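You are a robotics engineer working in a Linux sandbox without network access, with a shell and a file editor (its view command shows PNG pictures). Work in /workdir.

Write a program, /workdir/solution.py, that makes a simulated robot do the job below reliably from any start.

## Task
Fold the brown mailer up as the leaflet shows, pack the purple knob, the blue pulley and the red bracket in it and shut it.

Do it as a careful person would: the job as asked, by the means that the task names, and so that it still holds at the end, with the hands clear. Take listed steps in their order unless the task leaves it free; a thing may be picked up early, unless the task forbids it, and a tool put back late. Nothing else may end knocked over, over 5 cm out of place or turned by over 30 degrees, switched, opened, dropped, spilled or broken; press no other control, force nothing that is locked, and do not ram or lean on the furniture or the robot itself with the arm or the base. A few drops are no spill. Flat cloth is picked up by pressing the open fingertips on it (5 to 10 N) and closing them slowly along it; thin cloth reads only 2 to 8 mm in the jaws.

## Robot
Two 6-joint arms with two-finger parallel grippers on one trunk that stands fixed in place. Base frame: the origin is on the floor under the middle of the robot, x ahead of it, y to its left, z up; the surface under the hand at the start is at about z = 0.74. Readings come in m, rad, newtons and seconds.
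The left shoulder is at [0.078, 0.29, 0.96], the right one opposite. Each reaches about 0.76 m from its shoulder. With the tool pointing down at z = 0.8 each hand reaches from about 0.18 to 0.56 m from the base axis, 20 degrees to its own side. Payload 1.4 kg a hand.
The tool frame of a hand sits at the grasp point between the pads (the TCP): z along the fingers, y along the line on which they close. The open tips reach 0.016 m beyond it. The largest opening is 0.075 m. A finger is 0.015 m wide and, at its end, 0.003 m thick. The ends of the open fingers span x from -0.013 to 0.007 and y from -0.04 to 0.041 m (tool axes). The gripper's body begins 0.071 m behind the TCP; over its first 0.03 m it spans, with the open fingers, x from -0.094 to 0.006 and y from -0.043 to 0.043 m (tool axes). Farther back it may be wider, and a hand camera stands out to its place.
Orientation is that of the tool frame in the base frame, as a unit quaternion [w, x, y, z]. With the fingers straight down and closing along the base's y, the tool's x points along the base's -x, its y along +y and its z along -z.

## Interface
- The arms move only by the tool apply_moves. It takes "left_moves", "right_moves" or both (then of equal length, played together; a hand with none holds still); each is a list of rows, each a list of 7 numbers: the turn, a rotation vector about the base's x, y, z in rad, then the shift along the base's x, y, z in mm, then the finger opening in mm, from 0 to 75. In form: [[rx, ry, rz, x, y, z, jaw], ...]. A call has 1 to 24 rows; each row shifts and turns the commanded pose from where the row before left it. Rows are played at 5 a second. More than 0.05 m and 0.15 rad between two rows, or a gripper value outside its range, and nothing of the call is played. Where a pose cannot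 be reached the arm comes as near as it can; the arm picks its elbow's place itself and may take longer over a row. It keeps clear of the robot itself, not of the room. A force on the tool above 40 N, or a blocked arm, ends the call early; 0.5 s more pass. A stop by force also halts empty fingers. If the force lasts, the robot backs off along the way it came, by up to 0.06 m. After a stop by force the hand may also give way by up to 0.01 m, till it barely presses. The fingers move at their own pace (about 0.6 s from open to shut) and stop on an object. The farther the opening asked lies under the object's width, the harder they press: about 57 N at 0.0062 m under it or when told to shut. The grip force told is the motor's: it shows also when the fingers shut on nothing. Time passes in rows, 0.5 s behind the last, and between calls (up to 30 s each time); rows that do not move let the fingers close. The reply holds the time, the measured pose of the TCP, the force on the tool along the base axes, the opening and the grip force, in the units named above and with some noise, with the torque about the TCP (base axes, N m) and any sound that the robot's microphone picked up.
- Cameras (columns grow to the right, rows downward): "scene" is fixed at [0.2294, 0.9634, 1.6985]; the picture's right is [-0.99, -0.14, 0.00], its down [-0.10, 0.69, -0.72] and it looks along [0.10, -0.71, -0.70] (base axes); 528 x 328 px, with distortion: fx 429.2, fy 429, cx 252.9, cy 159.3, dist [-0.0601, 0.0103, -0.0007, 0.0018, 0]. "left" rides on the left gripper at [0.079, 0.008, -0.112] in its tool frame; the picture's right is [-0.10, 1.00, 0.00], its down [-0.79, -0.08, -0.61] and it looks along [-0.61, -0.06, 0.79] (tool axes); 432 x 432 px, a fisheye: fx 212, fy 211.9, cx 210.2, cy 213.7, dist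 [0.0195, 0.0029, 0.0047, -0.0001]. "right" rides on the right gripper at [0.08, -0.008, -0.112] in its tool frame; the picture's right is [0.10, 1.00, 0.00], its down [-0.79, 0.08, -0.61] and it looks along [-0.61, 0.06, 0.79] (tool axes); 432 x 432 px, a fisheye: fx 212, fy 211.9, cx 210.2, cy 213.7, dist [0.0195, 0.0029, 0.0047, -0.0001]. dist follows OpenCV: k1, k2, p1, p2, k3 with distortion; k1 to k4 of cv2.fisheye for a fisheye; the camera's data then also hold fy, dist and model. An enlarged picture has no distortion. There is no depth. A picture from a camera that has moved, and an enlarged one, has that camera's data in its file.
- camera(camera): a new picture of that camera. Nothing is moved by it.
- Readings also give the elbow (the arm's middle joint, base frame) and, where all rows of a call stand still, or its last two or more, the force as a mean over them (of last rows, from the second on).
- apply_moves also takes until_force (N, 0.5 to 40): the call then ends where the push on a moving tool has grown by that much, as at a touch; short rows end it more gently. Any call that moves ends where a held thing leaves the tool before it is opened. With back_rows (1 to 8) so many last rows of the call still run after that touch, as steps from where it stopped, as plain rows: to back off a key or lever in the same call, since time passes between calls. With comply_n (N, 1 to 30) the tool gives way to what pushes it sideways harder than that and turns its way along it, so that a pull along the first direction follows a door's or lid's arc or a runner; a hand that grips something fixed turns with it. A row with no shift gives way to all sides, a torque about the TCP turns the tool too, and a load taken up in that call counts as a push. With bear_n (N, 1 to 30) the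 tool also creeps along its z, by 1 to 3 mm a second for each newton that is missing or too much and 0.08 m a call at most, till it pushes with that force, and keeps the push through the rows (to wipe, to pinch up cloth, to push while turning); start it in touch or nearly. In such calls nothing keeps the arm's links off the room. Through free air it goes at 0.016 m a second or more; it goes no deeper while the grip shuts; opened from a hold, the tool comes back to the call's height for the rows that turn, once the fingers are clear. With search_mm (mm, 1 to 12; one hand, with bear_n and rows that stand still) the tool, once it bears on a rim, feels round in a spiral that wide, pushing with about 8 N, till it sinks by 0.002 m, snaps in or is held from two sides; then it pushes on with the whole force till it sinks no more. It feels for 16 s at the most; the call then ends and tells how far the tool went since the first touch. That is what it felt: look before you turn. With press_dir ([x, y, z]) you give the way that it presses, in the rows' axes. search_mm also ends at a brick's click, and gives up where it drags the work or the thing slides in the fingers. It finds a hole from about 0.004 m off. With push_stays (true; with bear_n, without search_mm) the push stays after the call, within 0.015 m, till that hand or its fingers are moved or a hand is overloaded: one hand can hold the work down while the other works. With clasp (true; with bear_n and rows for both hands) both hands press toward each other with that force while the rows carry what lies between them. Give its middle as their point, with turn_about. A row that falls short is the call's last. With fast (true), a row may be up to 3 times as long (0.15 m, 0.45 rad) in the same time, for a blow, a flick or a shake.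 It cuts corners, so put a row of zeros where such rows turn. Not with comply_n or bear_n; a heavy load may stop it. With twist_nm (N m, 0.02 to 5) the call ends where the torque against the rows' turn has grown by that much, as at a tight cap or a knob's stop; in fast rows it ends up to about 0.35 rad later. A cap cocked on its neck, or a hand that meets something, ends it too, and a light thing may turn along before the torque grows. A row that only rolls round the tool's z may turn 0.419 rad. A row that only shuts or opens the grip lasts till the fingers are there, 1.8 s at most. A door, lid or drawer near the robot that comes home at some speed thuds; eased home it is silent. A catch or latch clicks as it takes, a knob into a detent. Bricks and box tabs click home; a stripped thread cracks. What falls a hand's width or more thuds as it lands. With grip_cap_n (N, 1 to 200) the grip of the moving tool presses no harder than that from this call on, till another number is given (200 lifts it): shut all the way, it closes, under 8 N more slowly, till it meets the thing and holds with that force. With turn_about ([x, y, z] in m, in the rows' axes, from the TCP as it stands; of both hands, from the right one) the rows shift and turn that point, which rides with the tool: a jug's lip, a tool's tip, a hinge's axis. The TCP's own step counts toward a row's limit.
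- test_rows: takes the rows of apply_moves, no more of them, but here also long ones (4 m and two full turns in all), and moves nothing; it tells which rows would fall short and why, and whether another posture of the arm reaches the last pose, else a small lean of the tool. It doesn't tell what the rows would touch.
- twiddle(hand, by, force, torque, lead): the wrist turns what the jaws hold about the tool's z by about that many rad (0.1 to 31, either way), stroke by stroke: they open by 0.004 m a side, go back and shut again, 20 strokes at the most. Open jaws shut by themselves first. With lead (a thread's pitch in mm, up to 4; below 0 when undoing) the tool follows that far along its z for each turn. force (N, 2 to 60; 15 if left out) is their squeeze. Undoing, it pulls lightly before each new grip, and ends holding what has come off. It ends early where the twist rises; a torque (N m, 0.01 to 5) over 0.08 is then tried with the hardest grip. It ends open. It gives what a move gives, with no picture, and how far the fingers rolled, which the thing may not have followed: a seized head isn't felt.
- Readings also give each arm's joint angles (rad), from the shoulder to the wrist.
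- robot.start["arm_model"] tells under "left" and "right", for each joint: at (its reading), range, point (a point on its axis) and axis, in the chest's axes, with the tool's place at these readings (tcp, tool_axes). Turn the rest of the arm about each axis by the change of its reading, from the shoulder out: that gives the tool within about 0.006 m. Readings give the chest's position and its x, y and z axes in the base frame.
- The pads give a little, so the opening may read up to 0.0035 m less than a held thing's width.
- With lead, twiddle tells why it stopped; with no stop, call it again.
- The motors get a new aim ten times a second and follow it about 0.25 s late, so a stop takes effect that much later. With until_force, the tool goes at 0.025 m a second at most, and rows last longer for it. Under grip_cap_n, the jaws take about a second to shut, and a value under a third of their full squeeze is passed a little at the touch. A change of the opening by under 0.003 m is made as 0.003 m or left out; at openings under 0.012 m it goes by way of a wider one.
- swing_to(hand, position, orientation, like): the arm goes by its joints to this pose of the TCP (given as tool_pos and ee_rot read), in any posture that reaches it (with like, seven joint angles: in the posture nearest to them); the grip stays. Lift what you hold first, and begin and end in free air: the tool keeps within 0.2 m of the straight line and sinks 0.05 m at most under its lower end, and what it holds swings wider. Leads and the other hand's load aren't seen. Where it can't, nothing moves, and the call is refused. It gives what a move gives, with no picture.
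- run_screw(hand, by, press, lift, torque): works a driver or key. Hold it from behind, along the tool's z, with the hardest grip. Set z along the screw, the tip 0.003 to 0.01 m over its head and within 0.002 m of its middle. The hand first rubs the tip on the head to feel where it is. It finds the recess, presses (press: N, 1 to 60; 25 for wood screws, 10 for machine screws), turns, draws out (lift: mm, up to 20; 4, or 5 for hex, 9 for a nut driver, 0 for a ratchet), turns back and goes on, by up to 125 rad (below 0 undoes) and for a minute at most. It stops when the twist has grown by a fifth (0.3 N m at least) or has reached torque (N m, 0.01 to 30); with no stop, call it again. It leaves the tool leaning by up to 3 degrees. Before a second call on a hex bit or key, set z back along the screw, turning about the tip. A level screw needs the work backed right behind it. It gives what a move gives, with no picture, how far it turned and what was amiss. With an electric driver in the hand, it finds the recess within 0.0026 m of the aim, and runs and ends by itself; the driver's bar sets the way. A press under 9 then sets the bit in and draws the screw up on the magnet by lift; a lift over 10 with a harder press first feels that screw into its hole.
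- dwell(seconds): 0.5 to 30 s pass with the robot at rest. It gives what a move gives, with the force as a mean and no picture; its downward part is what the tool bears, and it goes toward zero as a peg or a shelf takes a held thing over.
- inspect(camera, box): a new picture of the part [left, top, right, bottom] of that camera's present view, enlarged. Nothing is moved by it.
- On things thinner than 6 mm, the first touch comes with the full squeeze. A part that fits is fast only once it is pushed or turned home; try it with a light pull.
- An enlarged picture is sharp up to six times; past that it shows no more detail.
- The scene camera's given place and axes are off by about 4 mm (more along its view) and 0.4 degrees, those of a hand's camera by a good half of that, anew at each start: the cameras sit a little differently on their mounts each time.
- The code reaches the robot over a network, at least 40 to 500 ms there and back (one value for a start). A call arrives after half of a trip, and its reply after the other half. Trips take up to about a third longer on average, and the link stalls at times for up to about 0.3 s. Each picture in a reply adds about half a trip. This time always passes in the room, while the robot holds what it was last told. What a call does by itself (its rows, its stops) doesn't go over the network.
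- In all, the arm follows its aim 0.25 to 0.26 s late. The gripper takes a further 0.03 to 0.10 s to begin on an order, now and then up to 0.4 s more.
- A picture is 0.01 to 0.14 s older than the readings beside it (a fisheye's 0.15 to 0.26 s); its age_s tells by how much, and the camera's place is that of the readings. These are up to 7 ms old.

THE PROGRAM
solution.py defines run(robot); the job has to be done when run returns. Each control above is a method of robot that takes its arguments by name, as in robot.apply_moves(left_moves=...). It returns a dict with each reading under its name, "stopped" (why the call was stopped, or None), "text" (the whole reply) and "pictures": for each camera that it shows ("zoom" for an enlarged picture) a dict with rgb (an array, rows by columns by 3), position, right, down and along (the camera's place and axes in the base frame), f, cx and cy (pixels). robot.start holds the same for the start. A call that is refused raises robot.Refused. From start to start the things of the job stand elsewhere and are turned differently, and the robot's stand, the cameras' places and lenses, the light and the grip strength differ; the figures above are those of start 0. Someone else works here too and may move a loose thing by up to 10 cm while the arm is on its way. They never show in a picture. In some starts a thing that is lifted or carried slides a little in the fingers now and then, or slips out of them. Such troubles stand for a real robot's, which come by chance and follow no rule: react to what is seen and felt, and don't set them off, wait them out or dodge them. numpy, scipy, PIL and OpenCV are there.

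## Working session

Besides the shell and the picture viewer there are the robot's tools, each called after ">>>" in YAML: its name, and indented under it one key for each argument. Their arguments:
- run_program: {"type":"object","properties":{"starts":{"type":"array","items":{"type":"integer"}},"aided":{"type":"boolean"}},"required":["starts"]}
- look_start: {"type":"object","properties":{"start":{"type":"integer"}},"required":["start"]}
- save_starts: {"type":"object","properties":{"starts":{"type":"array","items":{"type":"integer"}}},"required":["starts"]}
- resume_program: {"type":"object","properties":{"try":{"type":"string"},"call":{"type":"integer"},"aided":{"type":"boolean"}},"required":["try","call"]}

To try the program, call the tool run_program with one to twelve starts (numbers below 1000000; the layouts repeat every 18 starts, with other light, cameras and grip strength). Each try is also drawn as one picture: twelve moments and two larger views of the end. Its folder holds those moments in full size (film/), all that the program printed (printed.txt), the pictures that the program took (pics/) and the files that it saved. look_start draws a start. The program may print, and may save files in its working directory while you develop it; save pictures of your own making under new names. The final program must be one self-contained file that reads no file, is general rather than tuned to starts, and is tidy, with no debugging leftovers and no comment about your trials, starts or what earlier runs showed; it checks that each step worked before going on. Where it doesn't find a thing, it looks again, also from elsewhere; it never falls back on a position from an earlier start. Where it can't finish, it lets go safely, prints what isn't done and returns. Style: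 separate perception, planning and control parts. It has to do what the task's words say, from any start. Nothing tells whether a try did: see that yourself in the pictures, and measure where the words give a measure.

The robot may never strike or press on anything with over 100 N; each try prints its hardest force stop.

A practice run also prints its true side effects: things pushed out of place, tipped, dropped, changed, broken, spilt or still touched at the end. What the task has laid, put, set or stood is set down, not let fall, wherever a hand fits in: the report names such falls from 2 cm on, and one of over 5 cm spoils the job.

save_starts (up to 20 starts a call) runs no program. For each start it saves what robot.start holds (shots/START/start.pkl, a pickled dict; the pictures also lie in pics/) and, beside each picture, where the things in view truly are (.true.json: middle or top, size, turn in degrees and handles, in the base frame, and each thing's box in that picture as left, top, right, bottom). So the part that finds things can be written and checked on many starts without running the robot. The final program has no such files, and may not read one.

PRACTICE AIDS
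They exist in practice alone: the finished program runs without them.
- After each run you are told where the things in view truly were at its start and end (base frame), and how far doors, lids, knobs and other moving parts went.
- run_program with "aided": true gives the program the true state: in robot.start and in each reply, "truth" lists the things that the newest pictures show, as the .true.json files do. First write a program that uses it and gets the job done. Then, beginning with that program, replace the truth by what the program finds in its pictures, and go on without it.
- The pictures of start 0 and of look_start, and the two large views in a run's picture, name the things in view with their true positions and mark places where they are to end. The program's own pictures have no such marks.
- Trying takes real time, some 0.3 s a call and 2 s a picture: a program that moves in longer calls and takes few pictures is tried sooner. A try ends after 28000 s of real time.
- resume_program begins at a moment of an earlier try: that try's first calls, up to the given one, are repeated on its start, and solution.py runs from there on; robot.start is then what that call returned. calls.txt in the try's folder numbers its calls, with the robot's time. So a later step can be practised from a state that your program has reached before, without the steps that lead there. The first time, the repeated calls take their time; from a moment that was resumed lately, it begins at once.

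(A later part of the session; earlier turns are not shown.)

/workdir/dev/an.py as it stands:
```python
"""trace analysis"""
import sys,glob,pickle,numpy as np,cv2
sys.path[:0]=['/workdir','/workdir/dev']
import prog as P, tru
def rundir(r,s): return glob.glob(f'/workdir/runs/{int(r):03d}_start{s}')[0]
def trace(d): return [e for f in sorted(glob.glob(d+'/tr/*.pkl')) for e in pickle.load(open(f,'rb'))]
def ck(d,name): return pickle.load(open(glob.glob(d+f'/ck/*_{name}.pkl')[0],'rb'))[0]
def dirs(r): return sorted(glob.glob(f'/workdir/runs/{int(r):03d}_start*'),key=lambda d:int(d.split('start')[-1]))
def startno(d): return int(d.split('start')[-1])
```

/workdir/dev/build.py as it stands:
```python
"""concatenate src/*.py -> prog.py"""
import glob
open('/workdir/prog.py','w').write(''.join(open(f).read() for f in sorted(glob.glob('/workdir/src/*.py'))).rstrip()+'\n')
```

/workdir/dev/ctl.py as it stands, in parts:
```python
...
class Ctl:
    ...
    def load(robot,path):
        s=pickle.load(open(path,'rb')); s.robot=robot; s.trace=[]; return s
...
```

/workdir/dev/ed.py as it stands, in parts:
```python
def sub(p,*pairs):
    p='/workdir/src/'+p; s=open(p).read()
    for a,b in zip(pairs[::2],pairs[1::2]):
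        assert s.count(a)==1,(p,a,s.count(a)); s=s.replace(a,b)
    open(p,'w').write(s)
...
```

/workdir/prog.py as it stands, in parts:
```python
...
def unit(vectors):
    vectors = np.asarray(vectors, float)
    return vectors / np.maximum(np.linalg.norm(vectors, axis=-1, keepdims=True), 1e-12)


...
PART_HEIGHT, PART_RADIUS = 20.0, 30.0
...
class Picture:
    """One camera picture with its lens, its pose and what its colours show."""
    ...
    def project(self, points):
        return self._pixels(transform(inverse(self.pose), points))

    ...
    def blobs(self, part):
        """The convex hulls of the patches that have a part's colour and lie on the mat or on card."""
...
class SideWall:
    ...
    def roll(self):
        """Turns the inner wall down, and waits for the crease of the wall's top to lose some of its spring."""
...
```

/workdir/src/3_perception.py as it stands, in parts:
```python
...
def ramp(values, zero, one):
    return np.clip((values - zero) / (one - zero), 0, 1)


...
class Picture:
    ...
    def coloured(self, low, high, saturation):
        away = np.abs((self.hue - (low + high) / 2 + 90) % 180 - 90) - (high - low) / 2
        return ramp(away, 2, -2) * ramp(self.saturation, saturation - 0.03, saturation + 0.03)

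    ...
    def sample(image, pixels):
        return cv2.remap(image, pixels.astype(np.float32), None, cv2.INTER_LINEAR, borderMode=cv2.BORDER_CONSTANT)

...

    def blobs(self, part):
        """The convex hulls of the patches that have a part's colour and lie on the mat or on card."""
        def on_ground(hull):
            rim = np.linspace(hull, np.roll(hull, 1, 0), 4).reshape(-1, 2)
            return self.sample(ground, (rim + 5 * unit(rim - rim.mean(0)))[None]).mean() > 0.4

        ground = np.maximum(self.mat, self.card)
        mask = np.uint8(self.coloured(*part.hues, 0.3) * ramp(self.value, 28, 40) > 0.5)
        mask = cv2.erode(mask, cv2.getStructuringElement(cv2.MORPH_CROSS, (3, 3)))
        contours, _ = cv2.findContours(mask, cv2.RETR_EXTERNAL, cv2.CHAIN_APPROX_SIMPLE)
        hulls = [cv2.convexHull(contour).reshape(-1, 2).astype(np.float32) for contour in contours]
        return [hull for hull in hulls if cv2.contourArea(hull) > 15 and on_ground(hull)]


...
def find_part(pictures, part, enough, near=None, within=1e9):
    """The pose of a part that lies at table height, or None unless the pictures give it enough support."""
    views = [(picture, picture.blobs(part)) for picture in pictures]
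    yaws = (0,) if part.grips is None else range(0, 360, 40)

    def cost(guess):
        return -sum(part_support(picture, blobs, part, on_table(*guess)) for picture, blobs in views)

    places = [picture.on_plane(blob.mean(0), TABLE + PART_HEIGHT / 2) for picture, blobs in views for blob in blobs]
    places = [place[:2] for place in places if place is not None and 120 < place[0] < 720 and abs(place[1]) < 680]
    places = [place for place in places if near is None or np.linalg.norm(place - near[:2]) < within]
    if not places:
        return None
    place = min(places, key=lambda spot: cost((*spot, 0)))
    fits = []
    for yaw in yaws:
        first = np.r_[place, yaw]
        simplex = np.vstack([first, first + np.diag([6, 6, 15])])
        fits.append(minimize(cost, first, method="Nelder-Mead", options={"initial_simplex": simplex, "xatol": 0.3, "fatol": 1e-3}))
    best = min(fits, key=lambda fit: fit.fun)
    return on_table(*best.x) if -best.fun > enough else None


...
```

```bash
cd /workdir && sed -n 420,744p src/7_steps.py; cat src/9_job.py
```

```text
    grip, pose, front = FrontGrip(hand, v), bench.box.pose, bench.box["front"]
    astride = grip.aim(pose, front, jaw=40)
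    off = astride.backed_off(60, 30)
    bench.move({hand: [bench.reach(hand).beside(off, (0, 130, 40)), off, astride]})
    bench.move({hand: [astride.but(jaw=12), astride.but(jaw=0), astride.but(jaw=0), grip.aim(pose, front, down(10))]}, wait=2)
    bench.confirm_hold(hand, "front wall", ONE_CARD)


def take_side_wall(bench, hand):
    reach, turn = bench.reach(hand), attitude(0, -28)
    astride = reach.tip((-5, WALL_V, 24), turn, 40, step=14)
    bench.move({hand: [reach.tip((-40, 110, 130), turn, 40), reach.tip((-25, WALL_V, 85), turn, 40), astride,
                       astride.but(jaw=15), reach.tip((-5, WALL_V, 24), turn)]}, wait=3)
    bench.confirm_hold(hand, "side wall", DOUBLE_WALL)


def slide_by_wall(bench, hand, place):
    """Slides the box by its finished wall on this hand's side, and keeps it pressed down there."""
    helper = bench.other(hand)
    if not hand.hold:
        bench.look_out([hand])
        take_side_wall(bench, hand)
    if helper.hold:
        bench.release(helper, 36, 60)
    start, grip = bench.box.pose, inverse(bench.box.pose) @ hand.aim.pose
    lookout = Reach(helper, start).pose(LOOKOUT, helper.aim.jaw, step=40)
    bench.move({helper: [lookout]})
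    way = [shift(z=3) @ start, shift(z=3) @ place, place]
    bench.move({hand: [Aim(pose @ grip, step=16) for pose in way] + [Aim(place @ grip, push=down(10))],
                helper: [Reach(helper, place).pose(LOOKOUT, helper.aim.jaw, step=16)]}, pose=place)
    bench.look([helper])


class Porter:
    """Moves the parts: out of the way before the folding, and into the box after it."""

    GRIP_HEIGHT = 2

    def __init__(self, bench, layout):
        self.bench, self.layout = bench, layout
        self.packed, self.carried = [], None

    def others(self, part):
        return [pose for name, pose in self.bench.parts.items() if name != part.name]

    def sight(self, part, hand, enough, within):
        """Looks for a part round the place where it should be."""
        return find_part([self.bench.driver.picture(hand)], part, enough, self.bench.parts[part.name][:3, 3], within)

    def find_dropped(self):
        if self.carried:
            self.bench.parts[self.carried.name] = Survey(self.bench).search_part(self.carried)
            self.carried = None

    def choose_grasp(self, part, box):
        """The best grasp to which the robot finds the way clear, and that way down to where the hand looks."""
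        bench, pose, refused = self.bench, self.bench.parts[part.name], []
        hand, room, place = self.layout.hand_for(pose), Room(bench.mat, self.others(part), box), pose[:3, 3]
        leans = Room.LEANS + ((-12,) if box is None else ())
        bench.come_forward(bench.other(hand))
        for _ in range(12):
            grasp = room.best_grasp(hand, place, grips_of(part, pose), leans, refused)[0]
            way = grasp.way_from(hand.aim, place, Room.HOVER, Room.OPENING, 40) + [grasp.aim(place, 70, Room.OPENING)]
            if bench.driver.is_clear(hand, way + [grasp.aim(place, 0, Room.OPENING, step=20)]):
                return grasp, way
            refused.append(grasp)
        raise Setback(f"no hand gets at the {part.name}")

    def pick(self, part, box=None):
        """Takes the part from the table and returns the grasp."""
        bench = self.bench
        for _ in range(6):
            believed = bench.parts[part.name]
            grasp, way = self.choose_grasp(part, box)
            bench.move({grasp.hand: way}, wait=2)
            seen = self.sight(part, grasp.hand, ONE_SIGHTING, 160)
            if seen is not None:
                bench.parts[part.name] = seen
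                yaw, ahead = min(grips_of(part, seen), key=lambda grip: abs(grip[0] - grasp.yaw))
                if np.linalg.norm((seen - believed)[:3, 3]) < 15 and abs(yaw - grasp.yaw) < 20:
                    grasp = replace(grasp, yaw=yaw, ahead=ahead)
                    if self.grip(part, grasp):
                        return grasp
            bench.move({grasp.hand: [way[-2]]})
            if seen is None:
                bench.parts[part.name] = Survey(bench).search_part(part)
        raise Setback(f"the {part.name} cannot be taken")

    def grip(self, part, grasp):
        """Tells whether the jaws hold the part; they shut lightly first, so that a miss does not fling it."""
        bench, hand, place = self.bench, grasp.hand, self.bench.parts[part.name][:3, 3]
        astride = grasp.aim(place, self.GRIP_HEIGHT, Room.OPENING, step=8)
        bench.move({hand: [grasp.aim(place, 35, Room.OPENING), astride]}, wait=1)
        bench.move({hand: [astride.but(jaw=0)]}, wait=6, grip=10)
        if not A_PART[0] < hand.width < A_PART[1]:
            bench.move({hand: [astride, astride, grasp.aim(place, 35, Room.OPENING)]})
            return False
        bench.move({hand: [hand.aim]}, wait=2)
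        self.carried = part
        bench.confirm_hold(hand, part.name, A_PART)
        return True

    def set_down(self, part, grasp, place, yaw, floor=0):
        """Lowers the held part until it stands, opens the jaws a little, leaves and looks where it is."""
        bench, hand = self.bench, grasp.hand
        height = floor + self.GRIP_HEIGHT
        bench.move({hand: [grasp.aim(place, height + 22, step=14), grasp.aim(place, height, step=6),
                           grasp.aim(place, height, push=down(4))]}, wait=1)
        opened = grasp.aim(place, height, hand.width + 9)
        hand.hold = None
        bench.move({hand: [opened.but(jaw=0), opened, opened, grasp.aim(place, 40, opened.jaw, step=12),
                           grasp.aim(place, Room.HOVER, opened.jaw)]}, wait=2)
        bench.parts[part.name] = on_table(*place[:2], yaw)
        seen = self.sight(part, hand, HALF_HIDDEN, 80)
        if seen is not None:
            bench.parts[part.name], self.carried = seen, None

    def clear_the_way(self):
        self.find_dropped()
        for part in PARTS * 2:
            if self.layout.in_the_way(part, self.bench.parts[part.name]):
                self.put_aside(part)
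                self.find_dropped()

    def put_aside(self, part):
        bench = self.bench
        grasp = self.pick(part)
        origin = bench.parts[part.name]
        spot, setting = self.layout.waiting_place(grasp, origin[:3, 3], self.others(part))
        for height in (Room(bench.mat).carrying_height(origin[:3, 3], spot), Room.HOVER):
            lifted = grasp.aim(origin[:3, 3], height, step=14)
            way = [lifted] + setting.way_from(lifted, spot, height, step=20)
            if bench.driver.is_clear(grasp.hand, way):
                break
        bench.move({grasp.hand: way})
        self.set_down(part, setting, spot, heading(origin) + setting.yaw - grasp.yaw)

    def is_inside(self, part):
        u, v, _ = transform(inverse(self.bench.box.pose), self.bench.parts[part.name][:3, 3])
        return abs(u) < BACK_U and abs(v) < WING_V

    def pack_all(self):
        self.find_dropped()
        for part in PARTS[len(self.packed):]:
            if not self.is_inside(part):
                self.put_in(part)
                self.find_dropped()
            if not self.is_inside(part):
                raise Setback(f"the {part.name} did not land in the box")
            self.packed.append(part)

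    def put_in(self, part):
        bench = self.bench
        bench.move({hand: [beside_box(hand, bench.box.pose, Room.OPENING)] for hand in bench.hands})
        grasp = self.pick(part, bench.box.pose)
        hand, helper, origin = grasp.hand, bench.other(grasp.hand), bench.parts[part.name]
        bench.move({hand: [grasp.aim(origin[:3, 3], Room.HOVER, step=14), beside_box(hand, bench.box.pose)]})
        bench.look_out([helper])
        placing, place = packing_grasp(grasp, bench.box.pose, part.slot)
        bench.move({helper: [beside_box(helper, bench.box.pose, Room.OPENING)]})
        bench.move({hand: [placing.aim(place - 6 * bench.box.pose[:3, 0], 80, step=20)]})
        self.set_down(part, placing, place, heading(origin) + placing.yaw - grasp.yaw, CARD)
        bench.move({hand: [beside_box(hand, bench.box.pose, hand.aim.jaw)]})


class Lid:
    """Bends the tuck flap and the wings in and shuts the lid with the tuck flap held back."""

    # The angles of the lid and of the tuck flap, the tool's lean, and its push towards the back wall and downwards.
    CLOSING = ((5, 110, 0, 0.1, 7), (14, 114, 0, 0.25, 7), (24, 118, -2, 0.5, 6), (36, 122, -8, 0.75, 5), (48, 124, -16, 0.9, 4),
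               (60, 124, -24, 1, 3), (69, 123, -30, 0.9, 3), (76, 112, -33, 0.5, 3))

    def __init__(self, bench, hand):
        self.bench, self.hand, self.helper = bench, hand, bench.other(hand)
        self.bent = set()

    def stance(self):
        return {crease: self.bench.box[crease] for crease in ("back", "lid")}

    def hold_lid(self):
        bench, hand, reach = self.bench, self.hand, self.bench.reach(self.hand)
        turn = square_attitude(86, 0, 48)
        tool = make_pose(turn, transform(panel_pose("lid", self.stance()), [LID_U + 85, 66, CARD / 2]) - turn @ PAD_MIDDLE)
        astride = reach.pose(tool, 50, step=20)
        off = astride.backed_off(75)
        bench.move({hand: [reach.beside(off, (-70, 40, 0)), reach.beside(off, (0, 25, 0)), astride]})
        bench.move({hand: [astride.but(jaw=12), astride.but(jaw=0), astride.but(jaw=0), reach.pose(tool, push=down(7))]}, wait=2)
        bench.confirm_hold(hand, "lid", ONE_CARD)

    def bend(self, hand, aims, **options):
        """Moves one hand while the other, which holds the box, pushes against it."""
        holder = self.bench.other(hand)
        self.bench.move({hand: aims, holder: [holder.aim.but(push=holder.aim.push + 0.8 * (hand.aim.push - aim.push)) for aim in aims]},
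                        **options)

    def bend_tuck(self, hand):
        bench, reach = self.bench, self.bench.reach(hand)

        def push(angle, force=0, jaw=50, gap=0):
            folds = {**self.stance(), "tuck": angle}
            turn = square_attitude(np.interp(angle, [0, 90], [80, 74]), np.interp(angle, [0, 20, 50], [10, 8, 0]),
                                   np.interp(angle, [0, 40, 90, 130], [40, 34, 20, 18]))
            tool = behind("tuck", folds, (TUCK_U + 44, 18), turn, jaw, 1, gap)
            return reach.pose(tool, jaw, force * panel_pose("tuck", folds)[:3, 2], 12)

        first, last = push(0, gap=14), push(70)
        bench.move({hand: [reach.beside(first, (-90, 110, 30)), reach.beside(first, (0, 110, 30)), first.but(step=25)]})
        self.bend(hand, [push(0), push(8, 4.5), push(18, 6), push(30, 6), push(44, 6), push(58, 6), push(72, 6), push(86, 5.5),
                         push(100, 5), push(114, 4.5, 44), push(126, 4, 38)], wait=4, tuck=126)
        self.bend(hand, [push(110, 2, 44), push(90, 1), last, reach.beside(last, (0, 90, 20))], tuck=67)

    def bend_wing(self, hand):
        bench, reach = self.bench, self.bench.reach(hand)

        def push(angle, force=0, jaw=60, gap=0):
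            folds = {**self.stance(), "wing": angle}
            turn = square_attitude(84, np.interp(angle, [90, 150], [-2, -9]), np.interp(angle, [90, 150], [54, 56]))
            lever = np.interp(angle, [0, 18, 44, 72, 120, 138], [38, 36, 32, 30, 30, 34])
            tool = behind("wing", folds, (LID_U + 56, WING_V + lever), turn, jaw, 1, gap)
            return reach.pose(tool, jaw, force * panel_pose("wing", folds)[:3, 2], 12)

        first, last = push(0, gap=14), push(90)
        bench.move({hand: [reach.beside(first, (-10, 50, 40)), reach.beside(first, (0, 40, 20)), first.but(step=25)]})
        self.bend(hand, [push(0), push(8, 2.8), push(18, 4), push(30, 4.2), push(44, 4.4), push(58, 4.4), push(72, 4.4), push(86, 4.2),
                         push(103, 3.8), push(120, 3.4, 50), push(138, 2, 36), push(150, 1, 26), push(160, 0, 18)],
                  wait=2, **hand.own_folds(wing=160))
        bench.driver.dwell(6)
        self.bend(hand, [push(140, 1, 34), push(115, 1, 50), last, reach.beside(last, (0, 40, 15))], **hand.own_folds(wing=94))

    def bend_in(self, hand, flap, bend, view, enough):
        """Bends a flap until a look shows that it stays in."""
        bench = self.bench
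        for _ in range(3):
            bend(hand)
            bench.look_out([hand])
            if view is not LOOKOUT:
                bench.expect(**{flap: bench.box[flap]})
                bench.look_out([hand], view)
                bench.move({hand: [bench.reach(hand).pose(LOOKOUT, hand.aim.jaw, step=40)]})
            if bench.box[flap] > enough:
                self.bent.add(flap)
                return
        raise Setback(f"a flap of the lid does not stay bent on the {hand.name} side")

    def bend_flaps(self):
        """The lid can be held only beside a wing that is still flat; after that the front wall is held."""
        bench, hand, helper = self.bench, self.hand, self.helper
        bench.look_out(bench.hands)
        if "tuck" not in self.bent:
            self.hold_lid()
            bench.look([helper])
            self.bend_in(helper, "tuck", self.bend_tuck, LOOKOUT, 48)
        for bender in (helper, hand):
            holder = bench.other(bender)
            if bender.own("wing") not in self.bent:
                if not holder.hold:
                    take_front_wall(bench, holder, 30)
                self.bend_in(bender, bender.own("wing"), self.bend_wing, PAST_WING, 84)
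                bench.release(holder, 50, 75 if holder.hold.thing == "lid" else 50)
                bench.look_out(bench.hands)

    def on_lid(self, angle, force=0, jaw=62, lean=0, gap=0):
        folds = {"back": self.bench.box["back"], "lid": angle}
        tool = behind("lid", folds, (LID_U + 84, -10), square_attitude(-90, lean, 26), jaw, 1, gap)
        return self.bench.reach(self.helper).pose(tool, jaw, down(force), 8)

    def cage(self, lid, tuck, lean, inward=0, downward=0, depth=30, jaw=None):
        tool, jaw = cage_pose(self.bench.box["back"], lid, tuck, lean, depth, jaw)
        return self.bench.reach(self.helper).pose(tool, jaw, (inward, 0, -downward), 10)

    def way_down(self):
        """The aims that lead the tuck flap in, bent no farther than it needs: its spring keeps the lid shut."""
        lid, tuck = self.bench.box["lid"], self.bench.box["tuck"]

        def resistance(angle):
            """A crease that has been bent before yields lightly as far as it was bent."""
            return 1 if lid < 8 else ramp(angle, lid, 2.2 * lid)

        closing = [self.cage(angle, held, lean, inward, downward * resistance(angle))
                   for angle, held, lean, inward, downward in self.CLOSING if angle > lid + 3]
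        return [self.cage(lid, tuck, 0, depth=24, jaw=32), self.cage(lid + 2, 100, 0, 0, 7 * resistance(lid + 2), 25, 32)] + closing

    def hold_down(self):
        """Presses on the top of a side wall, beside the lid's way; else the box would slide away from the tuck flap."""
        bench, hand, reach, turn = self.bench, self.hand, self.bench.reach(self.hand), attitude(0, -12, 36)
        beside = reach.tip((-25, 150, 110), turn)
        for v in (95.5, 92):
            on_wall = reach.tip((-10, v, WALL_HEIGHT), turn, step=5)
            bench.move({hand: [beside, reach.beside(on_wall, (0, 1, 17), 20), on_wall, on_wall.but(push=down(8))]}, wait=1)
            if not hand.is_off_aim():
                bench.move({hand: [on_wall.but(push=down(15))]})
                return [on_wall, reach.beside(on_wall, (0, 1, 17), 20), beside]
        raise Setback("the finger slips off the top of the side wall")

    def lower(self):
        bench, hand, reach = self.bench, self.helper, self.bench.reach(self.helper)
        aims = self.way_down()
        above = reach.beside(aims[0], (0, 0, 25))
        letting_go = self.hold_down()
        bench.move({hand: [reach.beside(above, (-110, 60, -5)), reach.beside(above, (-60, 10, 10)), above]})
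        bench.move({hand: aims}, wait=1, lid=72, tuck=115)
        if hand.tip_error()[2] > 35:
            bench.move({hand: [aim.eased() for aim in aims[::-1]] + [above]}, lid=20, tuck=85)
            self.bent -= {"wing", "wing_r"}
            raise Setback("a wing has met the top of its wall")
        bench.move({hand: [self.on_lid(76, 3, 50, -18), self.on_lid(77, 4)], self.hand: letting_go}, lid=77, tuck=100)

    def press_home(self):
        """Held shut, the lid's crease loses some of its spring."""
        bench, hand = self.bench, self.helper
        bench.move({hand: [self.on_lid(83, 5), self.on_lid(90, 6), self.on_lid(91, 14)]}, lid=91, tuck=92)
        bench.driver.dwell(15)
        bench.move({hand: [self.on_lid(91), self.on_lid(91, gap=50)]})
        bench.look_out(bench.hands)
        if bench.box["lid"] < 86:
            raise Setback("the lid does not stay shut")

    def close(self):
        lid = self.bench.box["lid"]
        if lid < 70:
            self.bend_flaps()
            self.lower()
        else:
            self.bench.move({self.helper: [self.on_lid(lid, gap=50).but(step=30), self.on_lid(lid)]})
        self.press_home()
# ======================================================================================
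# The job
# ======================================================================================


class Job:
    """Does the steps in their order and tries a step again after a setback."""

    ATTEMPTS = 4

    def __init__(self, robot):
        self.bench = Bench(robot)
        self.layout = self.porter = self.long_walls = self.side_walls = self.lid = None
        self.done = 0

    def steps(self):
        return [("finding the mailer and the parts", self.survey), ("making room", self.make_room),
                ("folding the back wall", self.back_wall), ("folding the front wall", self.front_wall),
                ("folding the first side", self.first_side), ("folding the second side", self.second_side),
                ("packing the parts", self.pack), ("shutting the lid", self.shut)]

    def survey(self):
        survey = Survey(self.bench)
        survey.calibrate()
        survey.find_parts()

    def plan(self):
        bench = self.bench
        self.layout = Layout(bench.hands, bench.mat, bench.box.pose)
        self.porter = Porter(bench, self.layout)
        self.long_walls = LongWalls(bench, self.layout.leader, self.layout.first)
        self.side_walls = (FirstSideWall(bench, self.layout.leader, self.layout.first),
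                           SecondSideWall(bench, self.layout.follower, self.layout.second))
        self.lid = Lid(bench, self.layout.leader)

    def make_room(self):
        bench = self.bench
        if self.porter:
            self.porter.find_dropped()
        self.plan()
        bench.move({hand: [Reach(hand, self.layout.packing).tip((-30, 230, 150), attitude(0, -20), step=40)] for hand in bench.hands})
        self.porter.clear_the_way()

    def back_wall(self):
        if self.bench.box["back"] < 25 and not near(self.bench.box.pose, self.layout.start, 25, 10):
            self.make_room()
        self.long_walls.bring_to_place()
        self.long_walls.crease_back()

    def front_wall(self):
        self.long_walls.fold_front()

    def first_side(self):
        self.side_walls[0].fold()
        self.bench.settle(front=90, back=89)
        self.bench.settled.remove("lid")

    def second_side(self):
        self.side_walls[1].fold()

    def set_straight(self):
        """Slides the box to where it is packed and shut, unless it stands there."""
        bench, hand = self.bench, self.layout.leader
        if hand.hold or not near(bench.box.pose, self.layout.packing, 25, 7):
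            slide_by_wall(bench, hand, self.layout.packing)
            bench.release(hand)

    def pack(self):
        self.set_straight()
        self.bench.look_out(self.bench.hands)
        self.porter.pack_all()

    def shut(self):
        if all(self.bench.box[flap] < 25 for flap in ("lid", "tuck", "wing", "wing_r")):
            self.set_straight()
        self.lid.close()

    def recover(self):
        """Sets down what is held, takes both hands out of the way and looks at the mailer anew."""
        try:
            self.bench.withdraw()
            if self.done:
                self.bench.take_stock()
        except (Setback, self.bench.driver.robot.Refused) as trouble:
            print(f"While recovering: {trouble}")

    def attempt(self, name, step):
        for _ in range(self.ATTEMPTS):
            try:
                step()
                return True
            except (Setback, self.bench.driver.robot.Refused) as trouble:
                print(f"While {name}: {trouble}")
                self.recover()
        return False

    def run(self):
        steps = self.steps()
        while self.done < len(steps) and self.attempt(*steps[self.done]):
            self.done += 1
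        if self.done < len(steps):
            print("Not done:", "; ".join(name for name, _ in steps[self.done:]))


def run(robot):
    Job(robot).run()
```

```bash
cd /workdir && cat dev/closeeval.py dev/closeups.py; cat dev/trouble.py; cat dev/stub088.py; cat dev/har.py
```

```text
import sys,pickle,importlib; sys.path[:0]=['/workdir','/workdir/dev']
import numpy as np,cv2
from multiprocessing import Pool
P=importlib.import_module(sys.argv[1])
C=pickle.load(open('/tmp/closeups.pkl','rb'))
def one(i):
    o=C[i]; part=next(p for p in P.PARTS if p.name==o['name']); pic=P.Picture(o['data'],o['pose'],o['gains'])
    near=o['belief'][:3,3]
    pose=P.find_part([pic],part,-9,near,160 if o['kind']=='pick' else 80)
    if pose is None: return 0,None
    try: bl=pic.blobs(part,near)
    except TypeError: bl=pic.blobs(part)
    return P.part_support(pic,bl,part,pose),pose
if __name__=='__main__':
    R=Pool(2).map(one,range(len(C)),20); pickle.dump(R,open(f'/tmp/ce_{sys.argv[1]}.pkl','wb'))
    for kind,need in (('pick',0.25),('set_down',0.08)):
        for name in ('purple knob','blue pulley','red bracket'):
            I=[i for i,o in enumerate(C) if o['kind']==kind and o['name']==name]; s=np.array([R[i][0] for i in I])
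            print(kind,name,len(I),'support pct',np.percentile(s,[0,2,5,10,50]).round(2),'fails',[(C[i]['d'],C[i]['call']) for i in I if R[i][0]<=need][:8],int((s<=need).sum()))
"""collects the close-up pictures of parts with the belief and the truth"""
import sys,glob,pickle; sys.path.insert(0,'/workdir/dev')
import an,numpy as np; P=an.P
out=[]
for d in sorted(glob.glob('/workdir/runs/0[6-9]*_start*')):
    if not glob.glob(d+'/tr/*.pkl'): continue
    try: tr=an.trace(d)
    except Exception as x: continue
    last=None; merged={}; gains={}
    try:
        job=an.ck(d,'survey'); gains={h.name:h.gains for h in job.bench.hands}
    except Exception: continue
    for i,e in enumerate(tr):
        if e['kind']=='move': last=e
        if e['kind']=='raw' and last and last['tag'].split(':')[0] in('pick','set_down') and e['call']==last['call']+1 and e['camera'] in last['moved']:
            h=last['hands'][e['camera']]; tip=h['tool'][:3,3]
            truth={t['name']:t for t in (e.get('truth') or [])}
            kind=last['tag'].split(':')[0]
            if kind=='pick': name=min(last['parts'],key=lambda n:np.linalg.norm(last['parts'][n][:2,3]-tip[:2])); belief=last['parts'][name]
            else:
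                nxt=next((x for x in tr[i:] if 'parts' in x),None)
                if nxt is None: continue
                name=min(nxt['parts'],key=lambda n:np.linalg.norm(nxt['parts'][n][:2,3]-tip[:2])); belief=nxt['parts'][name]
            out.append(dict(d=d[14:],call=e['call'],kind=kind,name=name,belief=belief,data=e['data'],pose=h['camera'],gains=gains[e['camera']],truth=truth.get(name)))
pickle.dump(out,open('/tmp/closeups.pkl','wb'))
print(len(out),len({o['d'].split('start')[1] for o in out}),sum(o['kind']=='pick' for o in out),sum(o['truth'] is not None for o in out)); print(next(o['truth'] for o in out if o['truth']))
"""injected stand-ins for slips and moved things"""
import sys,numpy as np
import prog as P, har
HOOKS=[]
_move=P.Bench.move
def move(b,aims,*a,**k):
    caller=sys._getframe(1).f_code.co_name; loc=sys._getframe(1).f_locals
    for h in HOOKS:
        if h['caller']==caller and h['left'] and not BUSY and h['when'](b,aims,k,loc):
            h['left']-=1; har.note('TROUBLE',caller); h['do'](b,aims,k,loc)
    return _move(b,aims,*a,**k)
BUSY=[]
def hook(caller,when,do,times=1):
    P.Bench.move=move; HOOKS.append(dict(caller=caller,when=when,do=do,left=times))
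def where():
    f=sys._getframe(2)
    while f.f_code.co_name in('move','bend','release','look_out','look','_look','_move'): f=f.f_back
    return f'{f.f_code.co_name}:{f.f_lineno}'
def slip(b,hand,wide=12):
    d=b.driver; w=min(hand.width+wide,75)
    d._read(d.robot.apply_moves(**{hand.name+'_moves':[[0]*6+[w]]*8}))
    up=[[0]*6+[0]]*6
    d._read(d.robot.apply_moves(**{hand.name+'_moves':up}))
    har.note('SLIP',hand.name,'width',hand.width)
    d._check_holds()
def holder(b): return next(h for h in b.hands if h.hold)
def partway(n,wide=12):
    """plays n aims of the move, then the held thing leaves"""
    def do(b,aims,k,loc):
        if n: _move(b,{h:L[:n] for h,L in aims.items()})
        slip(b,holder(b),wide)
    return do
def once_per_part():
    seen=set()
    def when(b,aims,k,loc):
        if any(h.hold for h in aims) and loc.get('floor',1)>0 and loc['part'].name not in seen:
            seen.add(loc['part'].name); return True
    return when
def part_slips(caller,n): hook(caller,once_per_part(),partway(n),3)
def shove(porter,box,rng):
    """truly moves each part by up to 10 cm; the belief stays"""
    b=porter.bench; BUSY.append(1); old=dict(b.parts)
    for part in P.PARTS:
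        if box is not None: b.move({h:[P.beside_box(h,b.box.pose,75)] for h in b.hands})
        g=porter.pick(part,box); o=b.parts[part.name]; room=P.Room(b.mat,porter.others(part),box)
        for _ in range(300):
            a=rng.uniform(0,360); spot=o[:2,3]+rng.uniform(60,100)*np.array([P.cosd(a),P.sind(a)])
            if b.mat.depth(spot)<30 or (box is None and porter.layout.blank.depth(spot)>-30): continue
            s,m=room.best_grasp(g.hand,spot,[(y,g.ahead) for y in P.ANY_YAW],(g.lean,))
            if m>2: break
        else: spot,s=o[:2,3],g
        up=g.aim(o[:3,3],50,step=14); b.move({g.hand:[up]+s.way_from(up,spot,50,step=20)})
        porter.set_down(part,s,spot,P.heading(o)+s.yaw-g.yaw); har.note('SHOVED',part.name,np.round(o[:2,3]),np.round(spot))
    b.parts.update(old); porter.carried=None; BUSY.pop()
def parts_moved(name,seed):
    f0=getattr(P.Porter,name); n=[0]
    def f(self):
        if not n[0]:
            n[0]=1; shove(self,self.bench.box.pose if name=='pack_all' else None,np.random.default_rng(seed))
        return f0(self)
    setattr(P.Porter,name,f)
def offset(dx,dy,yaw):
    def do(b,*_): b.box=b.box.placed(P.shift(dx,dy)@b.box.pose@P.make_pose(P.rot_z(yaw)))
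    return do
def belief_off(cls,name,dx,dy,yaw):
    f0=getattr(cls,name); n=[0]
    def f(self,*a,**k):
        if not n[0]: n[0]=1; har.note('TROUBLE',name); offset(dx,dy,yaw)(self.bench)
        return f0(self,*a,**k)
    setattr(cls,name,f)
def blank_moved_in_survey(after,dx,dy,yaw):
    """the first sightings were made of a blank that lay elsewhere"""
    f0=P.Survey.sight_blank; n=[0]
    def f(self,picture,spans):
        box=f0(self,picture,spans)
        if spans[0]<100:
            n[0]+=1
            if box and n[0]<=after: return box.placed(P.shift(dx,dy)@box.pose@P.make_pose(P.rot_z(yaw)))
        return box
    P.Survey.sight_blank=f
import sys; sys.path[:0]=['/workdir','/workdir/dev']
def run(robot):
    import har,sab,prog as P,trouble as T
    s=sab.start(); until=None
    if s==301: T.parts_moved('clear_the_way',1)
    if s in (302,304): T.parts_moved('pack_all',s); until='pack'
    if s==298: T.part_slips('put_aside',2); until='make_room'
    if s==305: T.part_slips('put_in',1); until='pack'
    if s==306: T.part_slips('set_down',0); until='pack'
    if s==307: T.blank_moved_in_survey(6,50,-60,12); T.belief_off(P.LongWalls,'pry_wing',-30,85,-14); until='back_wall'
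    if s==308: T.belief_off(P.Job,'pack',-20,90,12); T.belief_off(P.Job,'shut',10,-90,-14); T.belief_off(P.Job,'second_side',0,-70,10)
    if s==309: T.hook('bring_to_place',lambda b,a,k,l:'pose' in k,T.partway(0,50)); until='first_side'
    if s==310: T.hook('fork_front',lambda b,a,k,l:True,T.partway(0,50)); until='first_side'
    if s==311: T.hook('lift_flap',lambda b,a,k,l:'under' in l and [l['under']]==[x for x in a.get(l['hand'],[]) if x is l['under']] and len(a)==1,T.partway(0,50)); until='second_side'
    if s==312: T.hook('fold_front',lambda b,a,k,l:'folding' in l and k.get('front')==90,lambda b,a,k,l:(T._move(b,{h:L[:4] for h,L in a.items()}),T.slip(b,l['hand'],50))); until='first_side'
    har.go(robot,until=until)
"""dev harness: runs prog.py's Job with a trace and checkpoints"""
import sys,os,pickle,time,traceback,numpy as np
sys.path[:0]=['/workdir','/workdir/dev']
import prog as P
TRACE=[]; S=dict(calls=0,t=0,chunk=0,truth=None,reply=None)
class Spy:
    def __init__(s,robot): s._r=robot; s.start=robot.start; s.Refused=robot.Refused
    def __getattr__(s,name):
        f=getattr(s._r,name)
        def call(**kw):
            S['calls']+=1; n=S['calls']
            if n<=S.get('upto',0):
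                name0,kw0,r=pickle.load(open(f"{S['from']}/rec/{n:04d}.pkl",'rb'))
                assert name0==name,(n,name0,name)
                for k in kw:
                    if k.endswith('_moves') and name=='apply_moves' and (np.shape(kw[k])!=np.shape(kw0.get(k)) or np.abs(np.subtract(kw[k],kw0[k])).max()>0.3): print('replay differs at',n,where())
                kw=kw0
                if isinstance(r,str): record(n,name,kw,r); raise s.Refused(r)
            else:
                try: r=f(**kw)
                except s.Refused as e: record(n,name,kw,str(e)); note(name,'REFUSED',e); raise
            record(n,name,kw,r)
            if 't' in r: S['t']=r['t']; S['reply']=r
            if 'truth' in r: S['truth']=r['truth']
            if name=='camera': TRACE.append(dict(kind='raw',call=S['calls'],camera=kw['camera'],data=r['pictures'][kw['camera']],truth=r.get('truth')))
            if name!='camera' and (r.get('stopped') or r.get('heard') or 'fall short' in r['text']):
                note(name,'stop',r.get('stopped'),'heard',r.get('heard'),r['text'][:400] if name=='test_rows' else '')
            return r
        return call
def record(n,name,kw,r):
    os.makedirs('rec',exist_ok=True)
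    pickle.dump((name,kw,r if name=='camera' or isinstance(r,str) else {k:v for k,v in r.items() if k!='pictures'}),open(f'rec/{n:04d}.pkl','wb'))
def where():
    f=sys._getframe(2)
    while f.f_code.co_name in('move','bend','release','look_out','look','_look','_move'): f=f.f_back
    return f'{f.f_code.co_name}:{f.f_lineno}'
def note(*a): TRACE.append(dict(kind='note',call=S['calls'],t=S['t'],text=' '.join(map(str,a))))
def snap(kind,tag,b,**kw):
    r=S['reply'] or {}
    TRACE.append(dict(kind=kind,tag=tag,call=S['calls'],t=S['t'],cpu=time.process_time(),box=(b.box.pose,dict(b.box.folds)),parts=dict(b.parts),truth=S['truth'],
        hands={h.name:dict(tool=h.tool(),aim=h.aim.pose,jaw=h.aim.jaw,push=h.aim.push,width=h.width,hold=h.hold and h.hold.thing,joints=h.joints,camera=h.arm.camera(h.joints),force=r.get(h.name+'_wrist_force')) for h in b.hands},**kw))
_move0,_look0=P.Bench.move,P.Bench.look
def _move(b,aims,*a,**k):
    tag=where()
    try: _move0(b,aims,*a,**k)
    finally: snap('move',tag,b,moved=[h.name for h in aims])
def _look(b,hands,*a,**k):
    tag=where(); guess=(b.box.pose,dict(b.box.folds))
    try: return _look0(b,hands,*a,**k)
    finally: snap('look',tag,b,guess=guess,eyes=[h.name for h in hands],fit=S.pop('fit',None))
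_refit0=P.refit_box
def _refit(*a,**k):
    s=_refit0(*a,**k); f=(s.hits,s.agreement,a[2],{k:12 if k in a[4] else 5 for k in a[3]}); S['fit']=max(f,S.get('fit',f),key=lambda t:t[0]*t[1]); return s
P.Bench.move,P.Bench.look,P.refit_box=_move,_look,_refit
def flush():
    if TRACE: os.makedirs('tr',exist_ok=True); pickle.dump(TRACE,open(f"tr/{S['calls']:04d}.pkl",'wb')); TRACE.clear()
def checkpoint(job,name):
    d=job.bench.driver; r=d.robot; d.robot=None; os.makedirs('ck',exist_ok=True)
    pickle.dump((job,S['calls']),open(f"ck/{S['calls']:04d}_{name}.pkl",'wb')); d.robot=r; flush()
def go(robot,ck=None,until=None,fix=None,attempts=None,at=None):
    """at=(RUN,START,CALL): replay from the last checkpoint before CALL with recorded replies, then go on live"""
    spy=Spy(robot)
    import glob,shutil
    if at:
        d=glob.glob(f'/workdir/runs/{at[0]:03d}_*start{at[1]}')[0]; S['from']=d; S['upto']=at[2]
        c=max(x for x in glob.glob(d+'/ck/*.pkl') if int(os.path.basename(x)[:4])<=at[2]); ck=c[len('/workdir/runs/'):]
        os.makedirs('ck',exist_ok=True); shutil.copy(c,'ck/')
    if ck:
        job,S['calls']=pickle.load(open(glob.glob(f'/workdir/runs/{ck}*')[0],'rb')); job.bench.driver.robot=spy
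        if fix: fix(job)
    else: job=P.Job(spy)
    if attempts: P.Job.ATTEMPTS=attempts
    attempt0,recover0=P.Job.attempt,P.Job.recover
    class Halt(Exception): pass
    def attempt(self,name,step):
        ok=attempt0(self,name,step); note('STEP',name,ok); snap('step',name,self.bench)
        if ok:
            self.done+=1; checkpoint(self,step.__name__); self.done-=1
        if step.__name__==until: raise Halt
        return ok
    def recover(self):
        note('SETBACK',repr(sys.exc_info()[1])); flush(); return recover0(self)
    P.Job.attempt,P.Job.recover=attempt,recover
    try: job.run()
    except Halt: pass
    except Exception: note('CRASH',traceback.format_exc()); print(traceback.format_exc()[-500:])
    finally: flush(); print('t',S['t'],'calls',S['calls'],'cpu',round(time.process_time()))
```

```bash
cd /workdir && ls /tmp/closeups.pkl /tmp/ce_* ; time python3 dev/closeeval.py prog; grep -n "class Part" -A45 src/2_models.py; grep -n "def best_grasp" -B3 -A40 src/5_planning.py
```

```text
/tmp/ce_prog_086.pkl
/tmp/closeups.pkl
pick purple knob 151 support pct [0.   0.   0.   0.59 0.8 ] fails [('073_start139456', 34), ('085_start380314', 34), ('088_start298', 34), ('088_start298', 44), ('088_start298', 54), ('088_start298', 68), ('088_start298', 82), ('088_start298', 92)] 14
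pick blue pulley 142 support pct [0.46 0.49 0.53 0.75 0.88] fails [] 0
pick red bracket 172 support pct [0.34 0.39 0.45 0.55 0.75] fails [] 0
set_down purple knob 131 support pct [0.65 0.68 0.72 0.75 0.84] fails [] 0
set_down blue pulley 135 support pct [0.19 0.24 0.26 0.27 0.83] fails [] 0
set_down red bracket 156 support pct [0.   0.41 0.43 0.49 0.68] fails [('088_start304', 363)] 1
266-                        self.clearance(np.linspace(axes[2], axes[3], 6)).min() - 35]
267-        return min(margins)
268-
269:    def best_grasp(self, hand, place, grips, leans=LEANS, refused=()):
270-        """The grasp nearest to the one that packing needs that has room enough, and its margin."""
271-        def awkwardness(grasp):
272-            return 0.3 * abs(grasp.lean - self.PACKING_LEAN) + 0.04 * abs(grasp.yaw)
273-
274-        best, best_margin, best_merit = None, 0, -np.inf
275-        for grasp in sorted((Grasp(hand, *grip, lean) for grip in grips for lean in leans), key=awkwardness):
276-            if 16 - awkwardness(grasp) <= best_merit:
277-                break
278-            if grasp in refused:
279-                continue
280-            aims = [grasp.aim(place, height, self.OPENING) for height in (2, self.HOVER)]
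281-            if self.box is not None:
282-                aims += [aims[1].towards(beside_box(hand, self.box), share) for share in (0.3, 0.6)]
283-            margin = self.margin(hand, aims)
284-            if min(margin, 16) - awkwardness(grasp) > best_merit:
285-                best, best_margin, best_merit = grasp, margin, min(margin, 16) - awkwardness(grasp)
286-        return best, best_margin
287-
288-    def carrying_height(self, start, end):
289-        way = np.c_[np.linspace(start[:2], end[:2], 12), np.full(12, TABLE + 40)]
290-        return 40 if self.mat.depth(way).min() > 35 else 100
291-
292-
293-def within_reach(frame):
294-    """The frame from which the hands wait and look: the mailer's, but clear of the trunk."""
295-    return on_table(max(frame[0, 3], 370), frame[1, 3], np.clip(heading(frame), -5, 5))
296-
297-
298-def beside_box(hand, frame, jaw=0):
299-    return Reach(hand, within_reach(frame)).tip((-25, 245, Room.HOVER), attitude(0, -Room.PACKING_LEAN), jaw)
300-
301-
302-def packing_grasp(grasp, frame, slot):
303-    """The grasp that fits between the walls and the lid over a slot, and the place that the part gets by it."""
304-    placing = replace(grasp, yaw=heading(frame), lean=Room.PACKING_LEAN, cant=-0.12 * slot[1])
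305-    tip_u = np.clip(slot[0] + placing.overreach(), -16, 7)
306-    return placing, transform(frame, (tip_u - placing.overreach(), slot[1], 0))
307-
308-
309-ANY_YAW = range(-100, 101, 20)
real	0m18.143s
user	0m33.422s
sys	0m1.775s
```

```bash
cd /workdir && grep -n "PARTS\b" -B2 -A14 src/2_models.py | sed -n 1,80p; cat > /tmp/showfail.py <<'E'
import sys,pickle; sys.path[:0]=['/workdir','/workdir/dev']
import numpy as np,cv2,importlib
P=importlib.import_module(sys.argv[1])
C=pickle.load(open('/tmp/closeups.pkl','rb')); R=pickle.load(open('/tmp/ce_prog_086.pkl','rb'))
I=[i for i,o in enumerate(C) if R[i][0]<=(0.25 if o['kind']=='pick' else 0.08)]
tiles=[]
for i in I:
    o=C[i]; part=next(p for p in P.PARTS if p.name==o['name']); pic=P.Picture(o['data'],o['pose'],o['gains'])
    c=pic.project(o['belief'][:3,3]+[0,0,10]).astype(int); im=o['data']['rgb'].copy()
    try: bl=pic.blobs(part,o['belief'][:3,3])
    except TypeError: bl=pic.blobs(part)
    im=cv2.resize(im,None,fx=2,fy=2)
    for b in bl: cv2.polylines(im,[np.int32(b*2)],True,(255,255,0),1)
    im=cv2.copyMakeBorder(im,120,120,120,120,0); t=im[c[1]*2:c[1]*2+240,c[0]*2:c[0]*2+240].copy()
    cv2.putText(t,f"{o['d'][9:]} {o['call']}",(2,12),0,0.45,(255,0,0),1); tiles.append(t)
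while len(tiles)%5: tiles.append(tiles[0]*0)
cv2.imwrite('/workdir/view/a.png',np.vstack([np.hstack(tiles[k:k+5]) for k in range(0,len(tiles),5)])[...,::-1])
E
python3 /tmp/showfail.py prog
```

```text
93-Part = namedtuple("Part", "name hues hull grips slot")
94-PART_HEIGHT, PART_RADIUS = 20.0, 30.0
95:PARTS = (
96-    Part("purple knob", (119, 148), np.vstack([disc(22, 0, 10), disc(9, 10, 20)]), None, (4, -3)),
97-    Part("blue pulley", (99, 118), disc(21, 0, 20), None, (-19, -44)),
98-    Part("red bracket", (168, 186), prism([(-22, -22), (22, -22), (22, -14), (-14, 22), (-22, 22)], 0, 20),
99-         ((0, -18), (90, -18), (180, 18), (270, 18)), (-20, 44)),
100-)
101-
102-TIP = 16.0
103-TOOL_DOWN = np.diag([-1.0, 1.0, -1.0])
104-
105-
106-def make_finger():
107-    """Points on the faces of one finger in tool axes; y = 0 is its pad."""
108-    stations = [-41, -30, -20, -10, 0, 8, 16]
109-    depths = np.arange(16, -41, -2.0)
```

View /workdir/view/a.png

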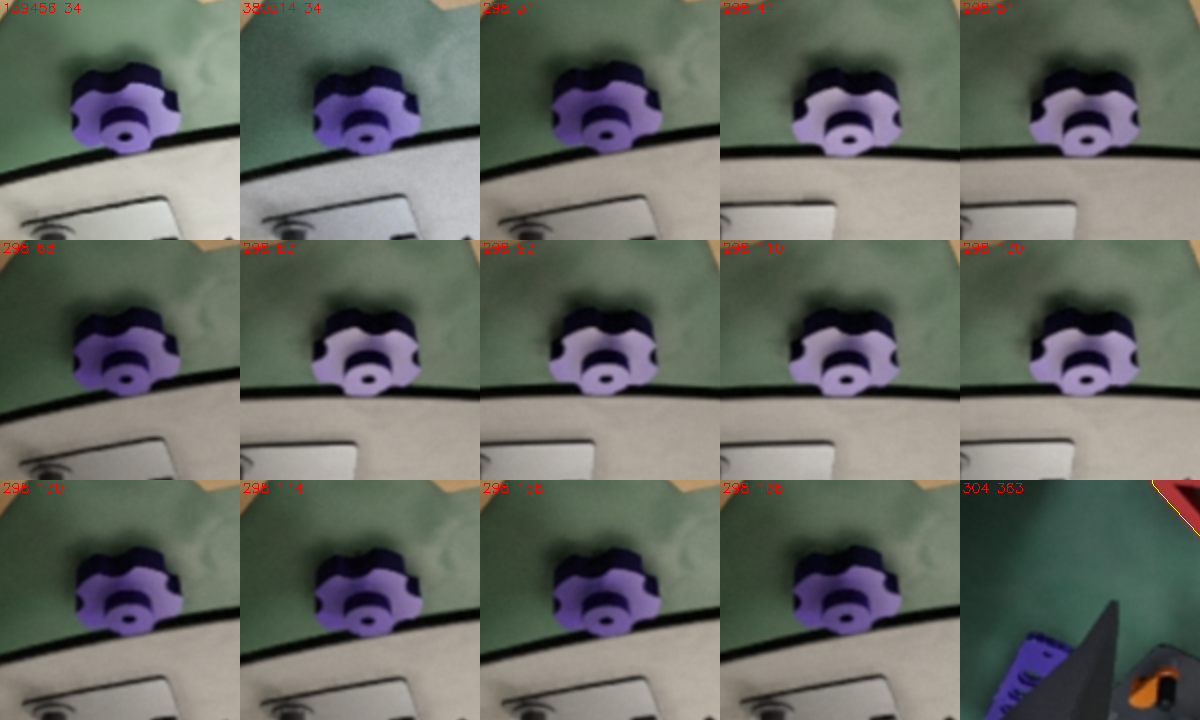

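```bash
cd /workdir && cat dev/ed.py && python3 - <<'E'
import sys; sys.path.insert(0,'dev')
from ed import *
sub('src/3_perception.py','''    def blobs(self, part):
        """The convex hulls of the patches that have a part's colour and lie on the mat or on card."""
        def on_ground(hull):
            rim = np.linspace(hull, np.roll(hull, 1, 0), 4).reshape(-1, 2)
            return self.sample(ground, (rim + 5 * unit(rim - rim.mean(0)))[None]).mean() > 0.4

        ground = np.maximum(self.mat, self.card)
        mask = np.uint8(self.coloured(*part.hues, 0.3) * ramp(self.value, 28, 40) > 0.5)
        mask = cv2.erode(mask, cv2.getStructuringElement(cv2.MORPH_CROSS, (3, 3)))
        contours, _ = cv2.findContours(mask, cv2.RETR_EXTERNAL, cv2.CHAIN_APPROX_SIMPLE)
        hulls = [cv2.convexHull(contour).reshape(-1, 2).astype(np.float32) for contour in contours]
        return [hull for hull in hulls if cv2.contourArea(hull) > 15 and on_ground(hull)]
''','''    def blobs(self, part, expected=None):
        """The convex hulls of the patches that have a part's colour and lie on the mat, on card or where it is expected."""
        def on_ground(hull):
            rim = np.linspace(hull, np.roll(hull, 1, 0), 4).reshape(-1, 2)
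            return self.sample(ground, (rim + 5 * unit(rim - rim.mean(0)))[None]).mean() > 0.4

        def in_place(hull):
            return expected is not None and cv2.pointPolygonTest(hull, self.project(expected + (0, 0, PART_HEIGHT / 2)).tolist(), False) > 0

        ground = np.maximum(self.mat, self.card)
        in_sheen = self.coloured(*part.hues, 0.17) * ramp(self.value, 120, 140)
        mask = np.uint8(np.maximum(self.coloured(*part.hues, 0.3) * ramp(self.value, 28, 40), in_sheen) > 0.5)
        mask = cv2.erode(mask, cv2.getStructuringElement(cv2.MORPH_CROSS, (3, 3)))
        contours, _ = cv2.findContours(mask, cv2.RETR_EXTERNAL, cv2.CHAIN_APPROX_SIMPLE)
        hulls = [cv2.convexHull(contour).reshape(-1, 2).astype(np.float32) for contour in contours]
        return [hull for hull in hulls if cv2.contourArea(hull) > 15 and (on_ground(hull) or in_place(hull))]
''')
sub('src/3_perception.py','picture.blobs(part)) for picture in pictures]','picture.blobs(part, near)) for picture in pictures]')
E
python3 dev/build.py && python3 dev/closeeval.py prog && python3 /tmp/showfail.py prog && python3 - <<'E'
import pickle,numpy as np
C=pickle.load(open('/tmp/closeups.pkl','rb')); A=pickle.load(open('/tmp/ce_prog_086.pkl','rb')); B=pickle.load(open('/tmp/ce_prog.pkl','rb'))
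d=[(np.linalg.norm(a[1][:2,3]-b[1][:2,3]),b[0]-a[0],o['d'],o['call'],o['name'],o['kind']) for a,b,o in zip(A,B,C) if a[1] is not None and b[1] is not None and a[0]>0.05]
print(np.percentile([x[0] for x in d],[50,90,99,100]).round(2),np.percentile([x[1] for x in d],[0,1,10,50,90,99,100]).round(3))
for x in sorted(d)[-6:]: print(x)
for x in sorted(d,key=lambda x:x[1])[:6]: print(x)
for a,b,o in zip(A,B,C):
    if a[0]<=0.05: print(o['d'],o['call'],round(b[0],2),None if b[1] is None else (b[1][:2,3]-o['belief'][:2,3]).round(1))
E
```

```text
def sub(p,*pairs):
    p='/workdir/src/'+p; s=open(p).read()
    for a,b in zip(pairs[::2],pairs[1::2]):
        assert s.count(a)==1,(p,a,s.count(a)); s=s.replace(a,b)
    open(p,'w').write(s)
def between(p,a,b,new):
    p='/workdir/src/'+p; s=open(p).read(); assert s.count(a)==1,(p,a,s.count(a)); i=s.index(a); j=s.index(b,i) if b else len(s)
    open(p,'w').write(s[:i]+new+s[j:])
pick purple knob 151 support pct [0.   0.   0.   0.59 0.8 ] fails [('073_start139456', 34), ('085_start380314', 34), ('088_start298', 34), ('088_start298', 44), ('088_start298', 54), ('088_start298', 68), ('088_start298', 82), ('088_start298', 92)] 14
pick blue pulley 142 support pct [0.46 0.49 0.53 0.75 0.88] fails [] 0
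pick red bracket 172 support pct [0.34 0.39 0.45 0.55 0.75] fails [] 0
set_down purple knob 131 support pct [0.65 0.68 0.72 0.75 0.84] fails [] 0
set_down blue pulley 135 support pct [0.19 0.24 0.26 0.27 0.83] fails [] 0
set_down red bracket 156 support pct [0.   0.41 0.43 0.49 0.68] fails [('088_start304', 363)] 1
[0. 0. 0. 0.] [0. 0. 0. 0. 0. 0. 0.]
(np.float64(0.0), 0.0, '088_start312', 34, 'purple knob', 'pick')
(np.float64(0.0), 0.0, '088_start312', 48, 'purple knob', 'set_down')
(np.float64(0.0), 0.0, '088_start312', 52, 'blue pulley', 'pick')
(np.float64(0.0), 0.0, '088_start312', 66, 'blue pulley', 'set_down')
(np.float64(0.0), 0.0, '088_start312', 70, 'red bracket', 'pick')
(np.float64(0.0), 0.0, '088_start312', 84, 'red bracket', 'set_down')
(np.float64(0.0), 0.0, '073_start139456', 48, 'purple knob', 'pick')
(np.float64(0.0), 0.0, '073_start139456', 62, 'purple knob', 'set_down')
(np.float64(0.0), 0.0, '073_start139456', 66, 'blue pulley', 'pick')
(np.float64(0.0), 0.0, '073_start139456', 80, 'blue pulley', 'set_down')
(np.float64(0.0), 0.0, '073_start139456', 84, 'red bracket', 'pick')
(np.float64(0.0), 0.0, '073_start139456', 98, 'red bracket', 'set_down')
073_start139456 34 0 None
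085_start380314 34 0 None
088_start298 34 0 None
088_start298 44 0 None
088_start298 54 0 None
088_start298 68 0 None
088_start298 82 0 None
088_start298 92 0 None
088_start298 110 0 None
088_start298 120 0 None
088_start298 130 0 None
088_start298 144 0 None
088_start298 158 0 None
088_start298 168 0 None
088_start304 363 0 NoneTraceback (most recent call last):
  File "<stdin>", line 3, in <module>
  File "/workdir/dev/ed.py", line 2, in sub
    p='/workdir/src/'+p; s=open(p).read()
                           ~~~~^^^
FileNotFoundError: [Errno 2] No such file or directory: '/workdir/src/src/3_perception.py'
```

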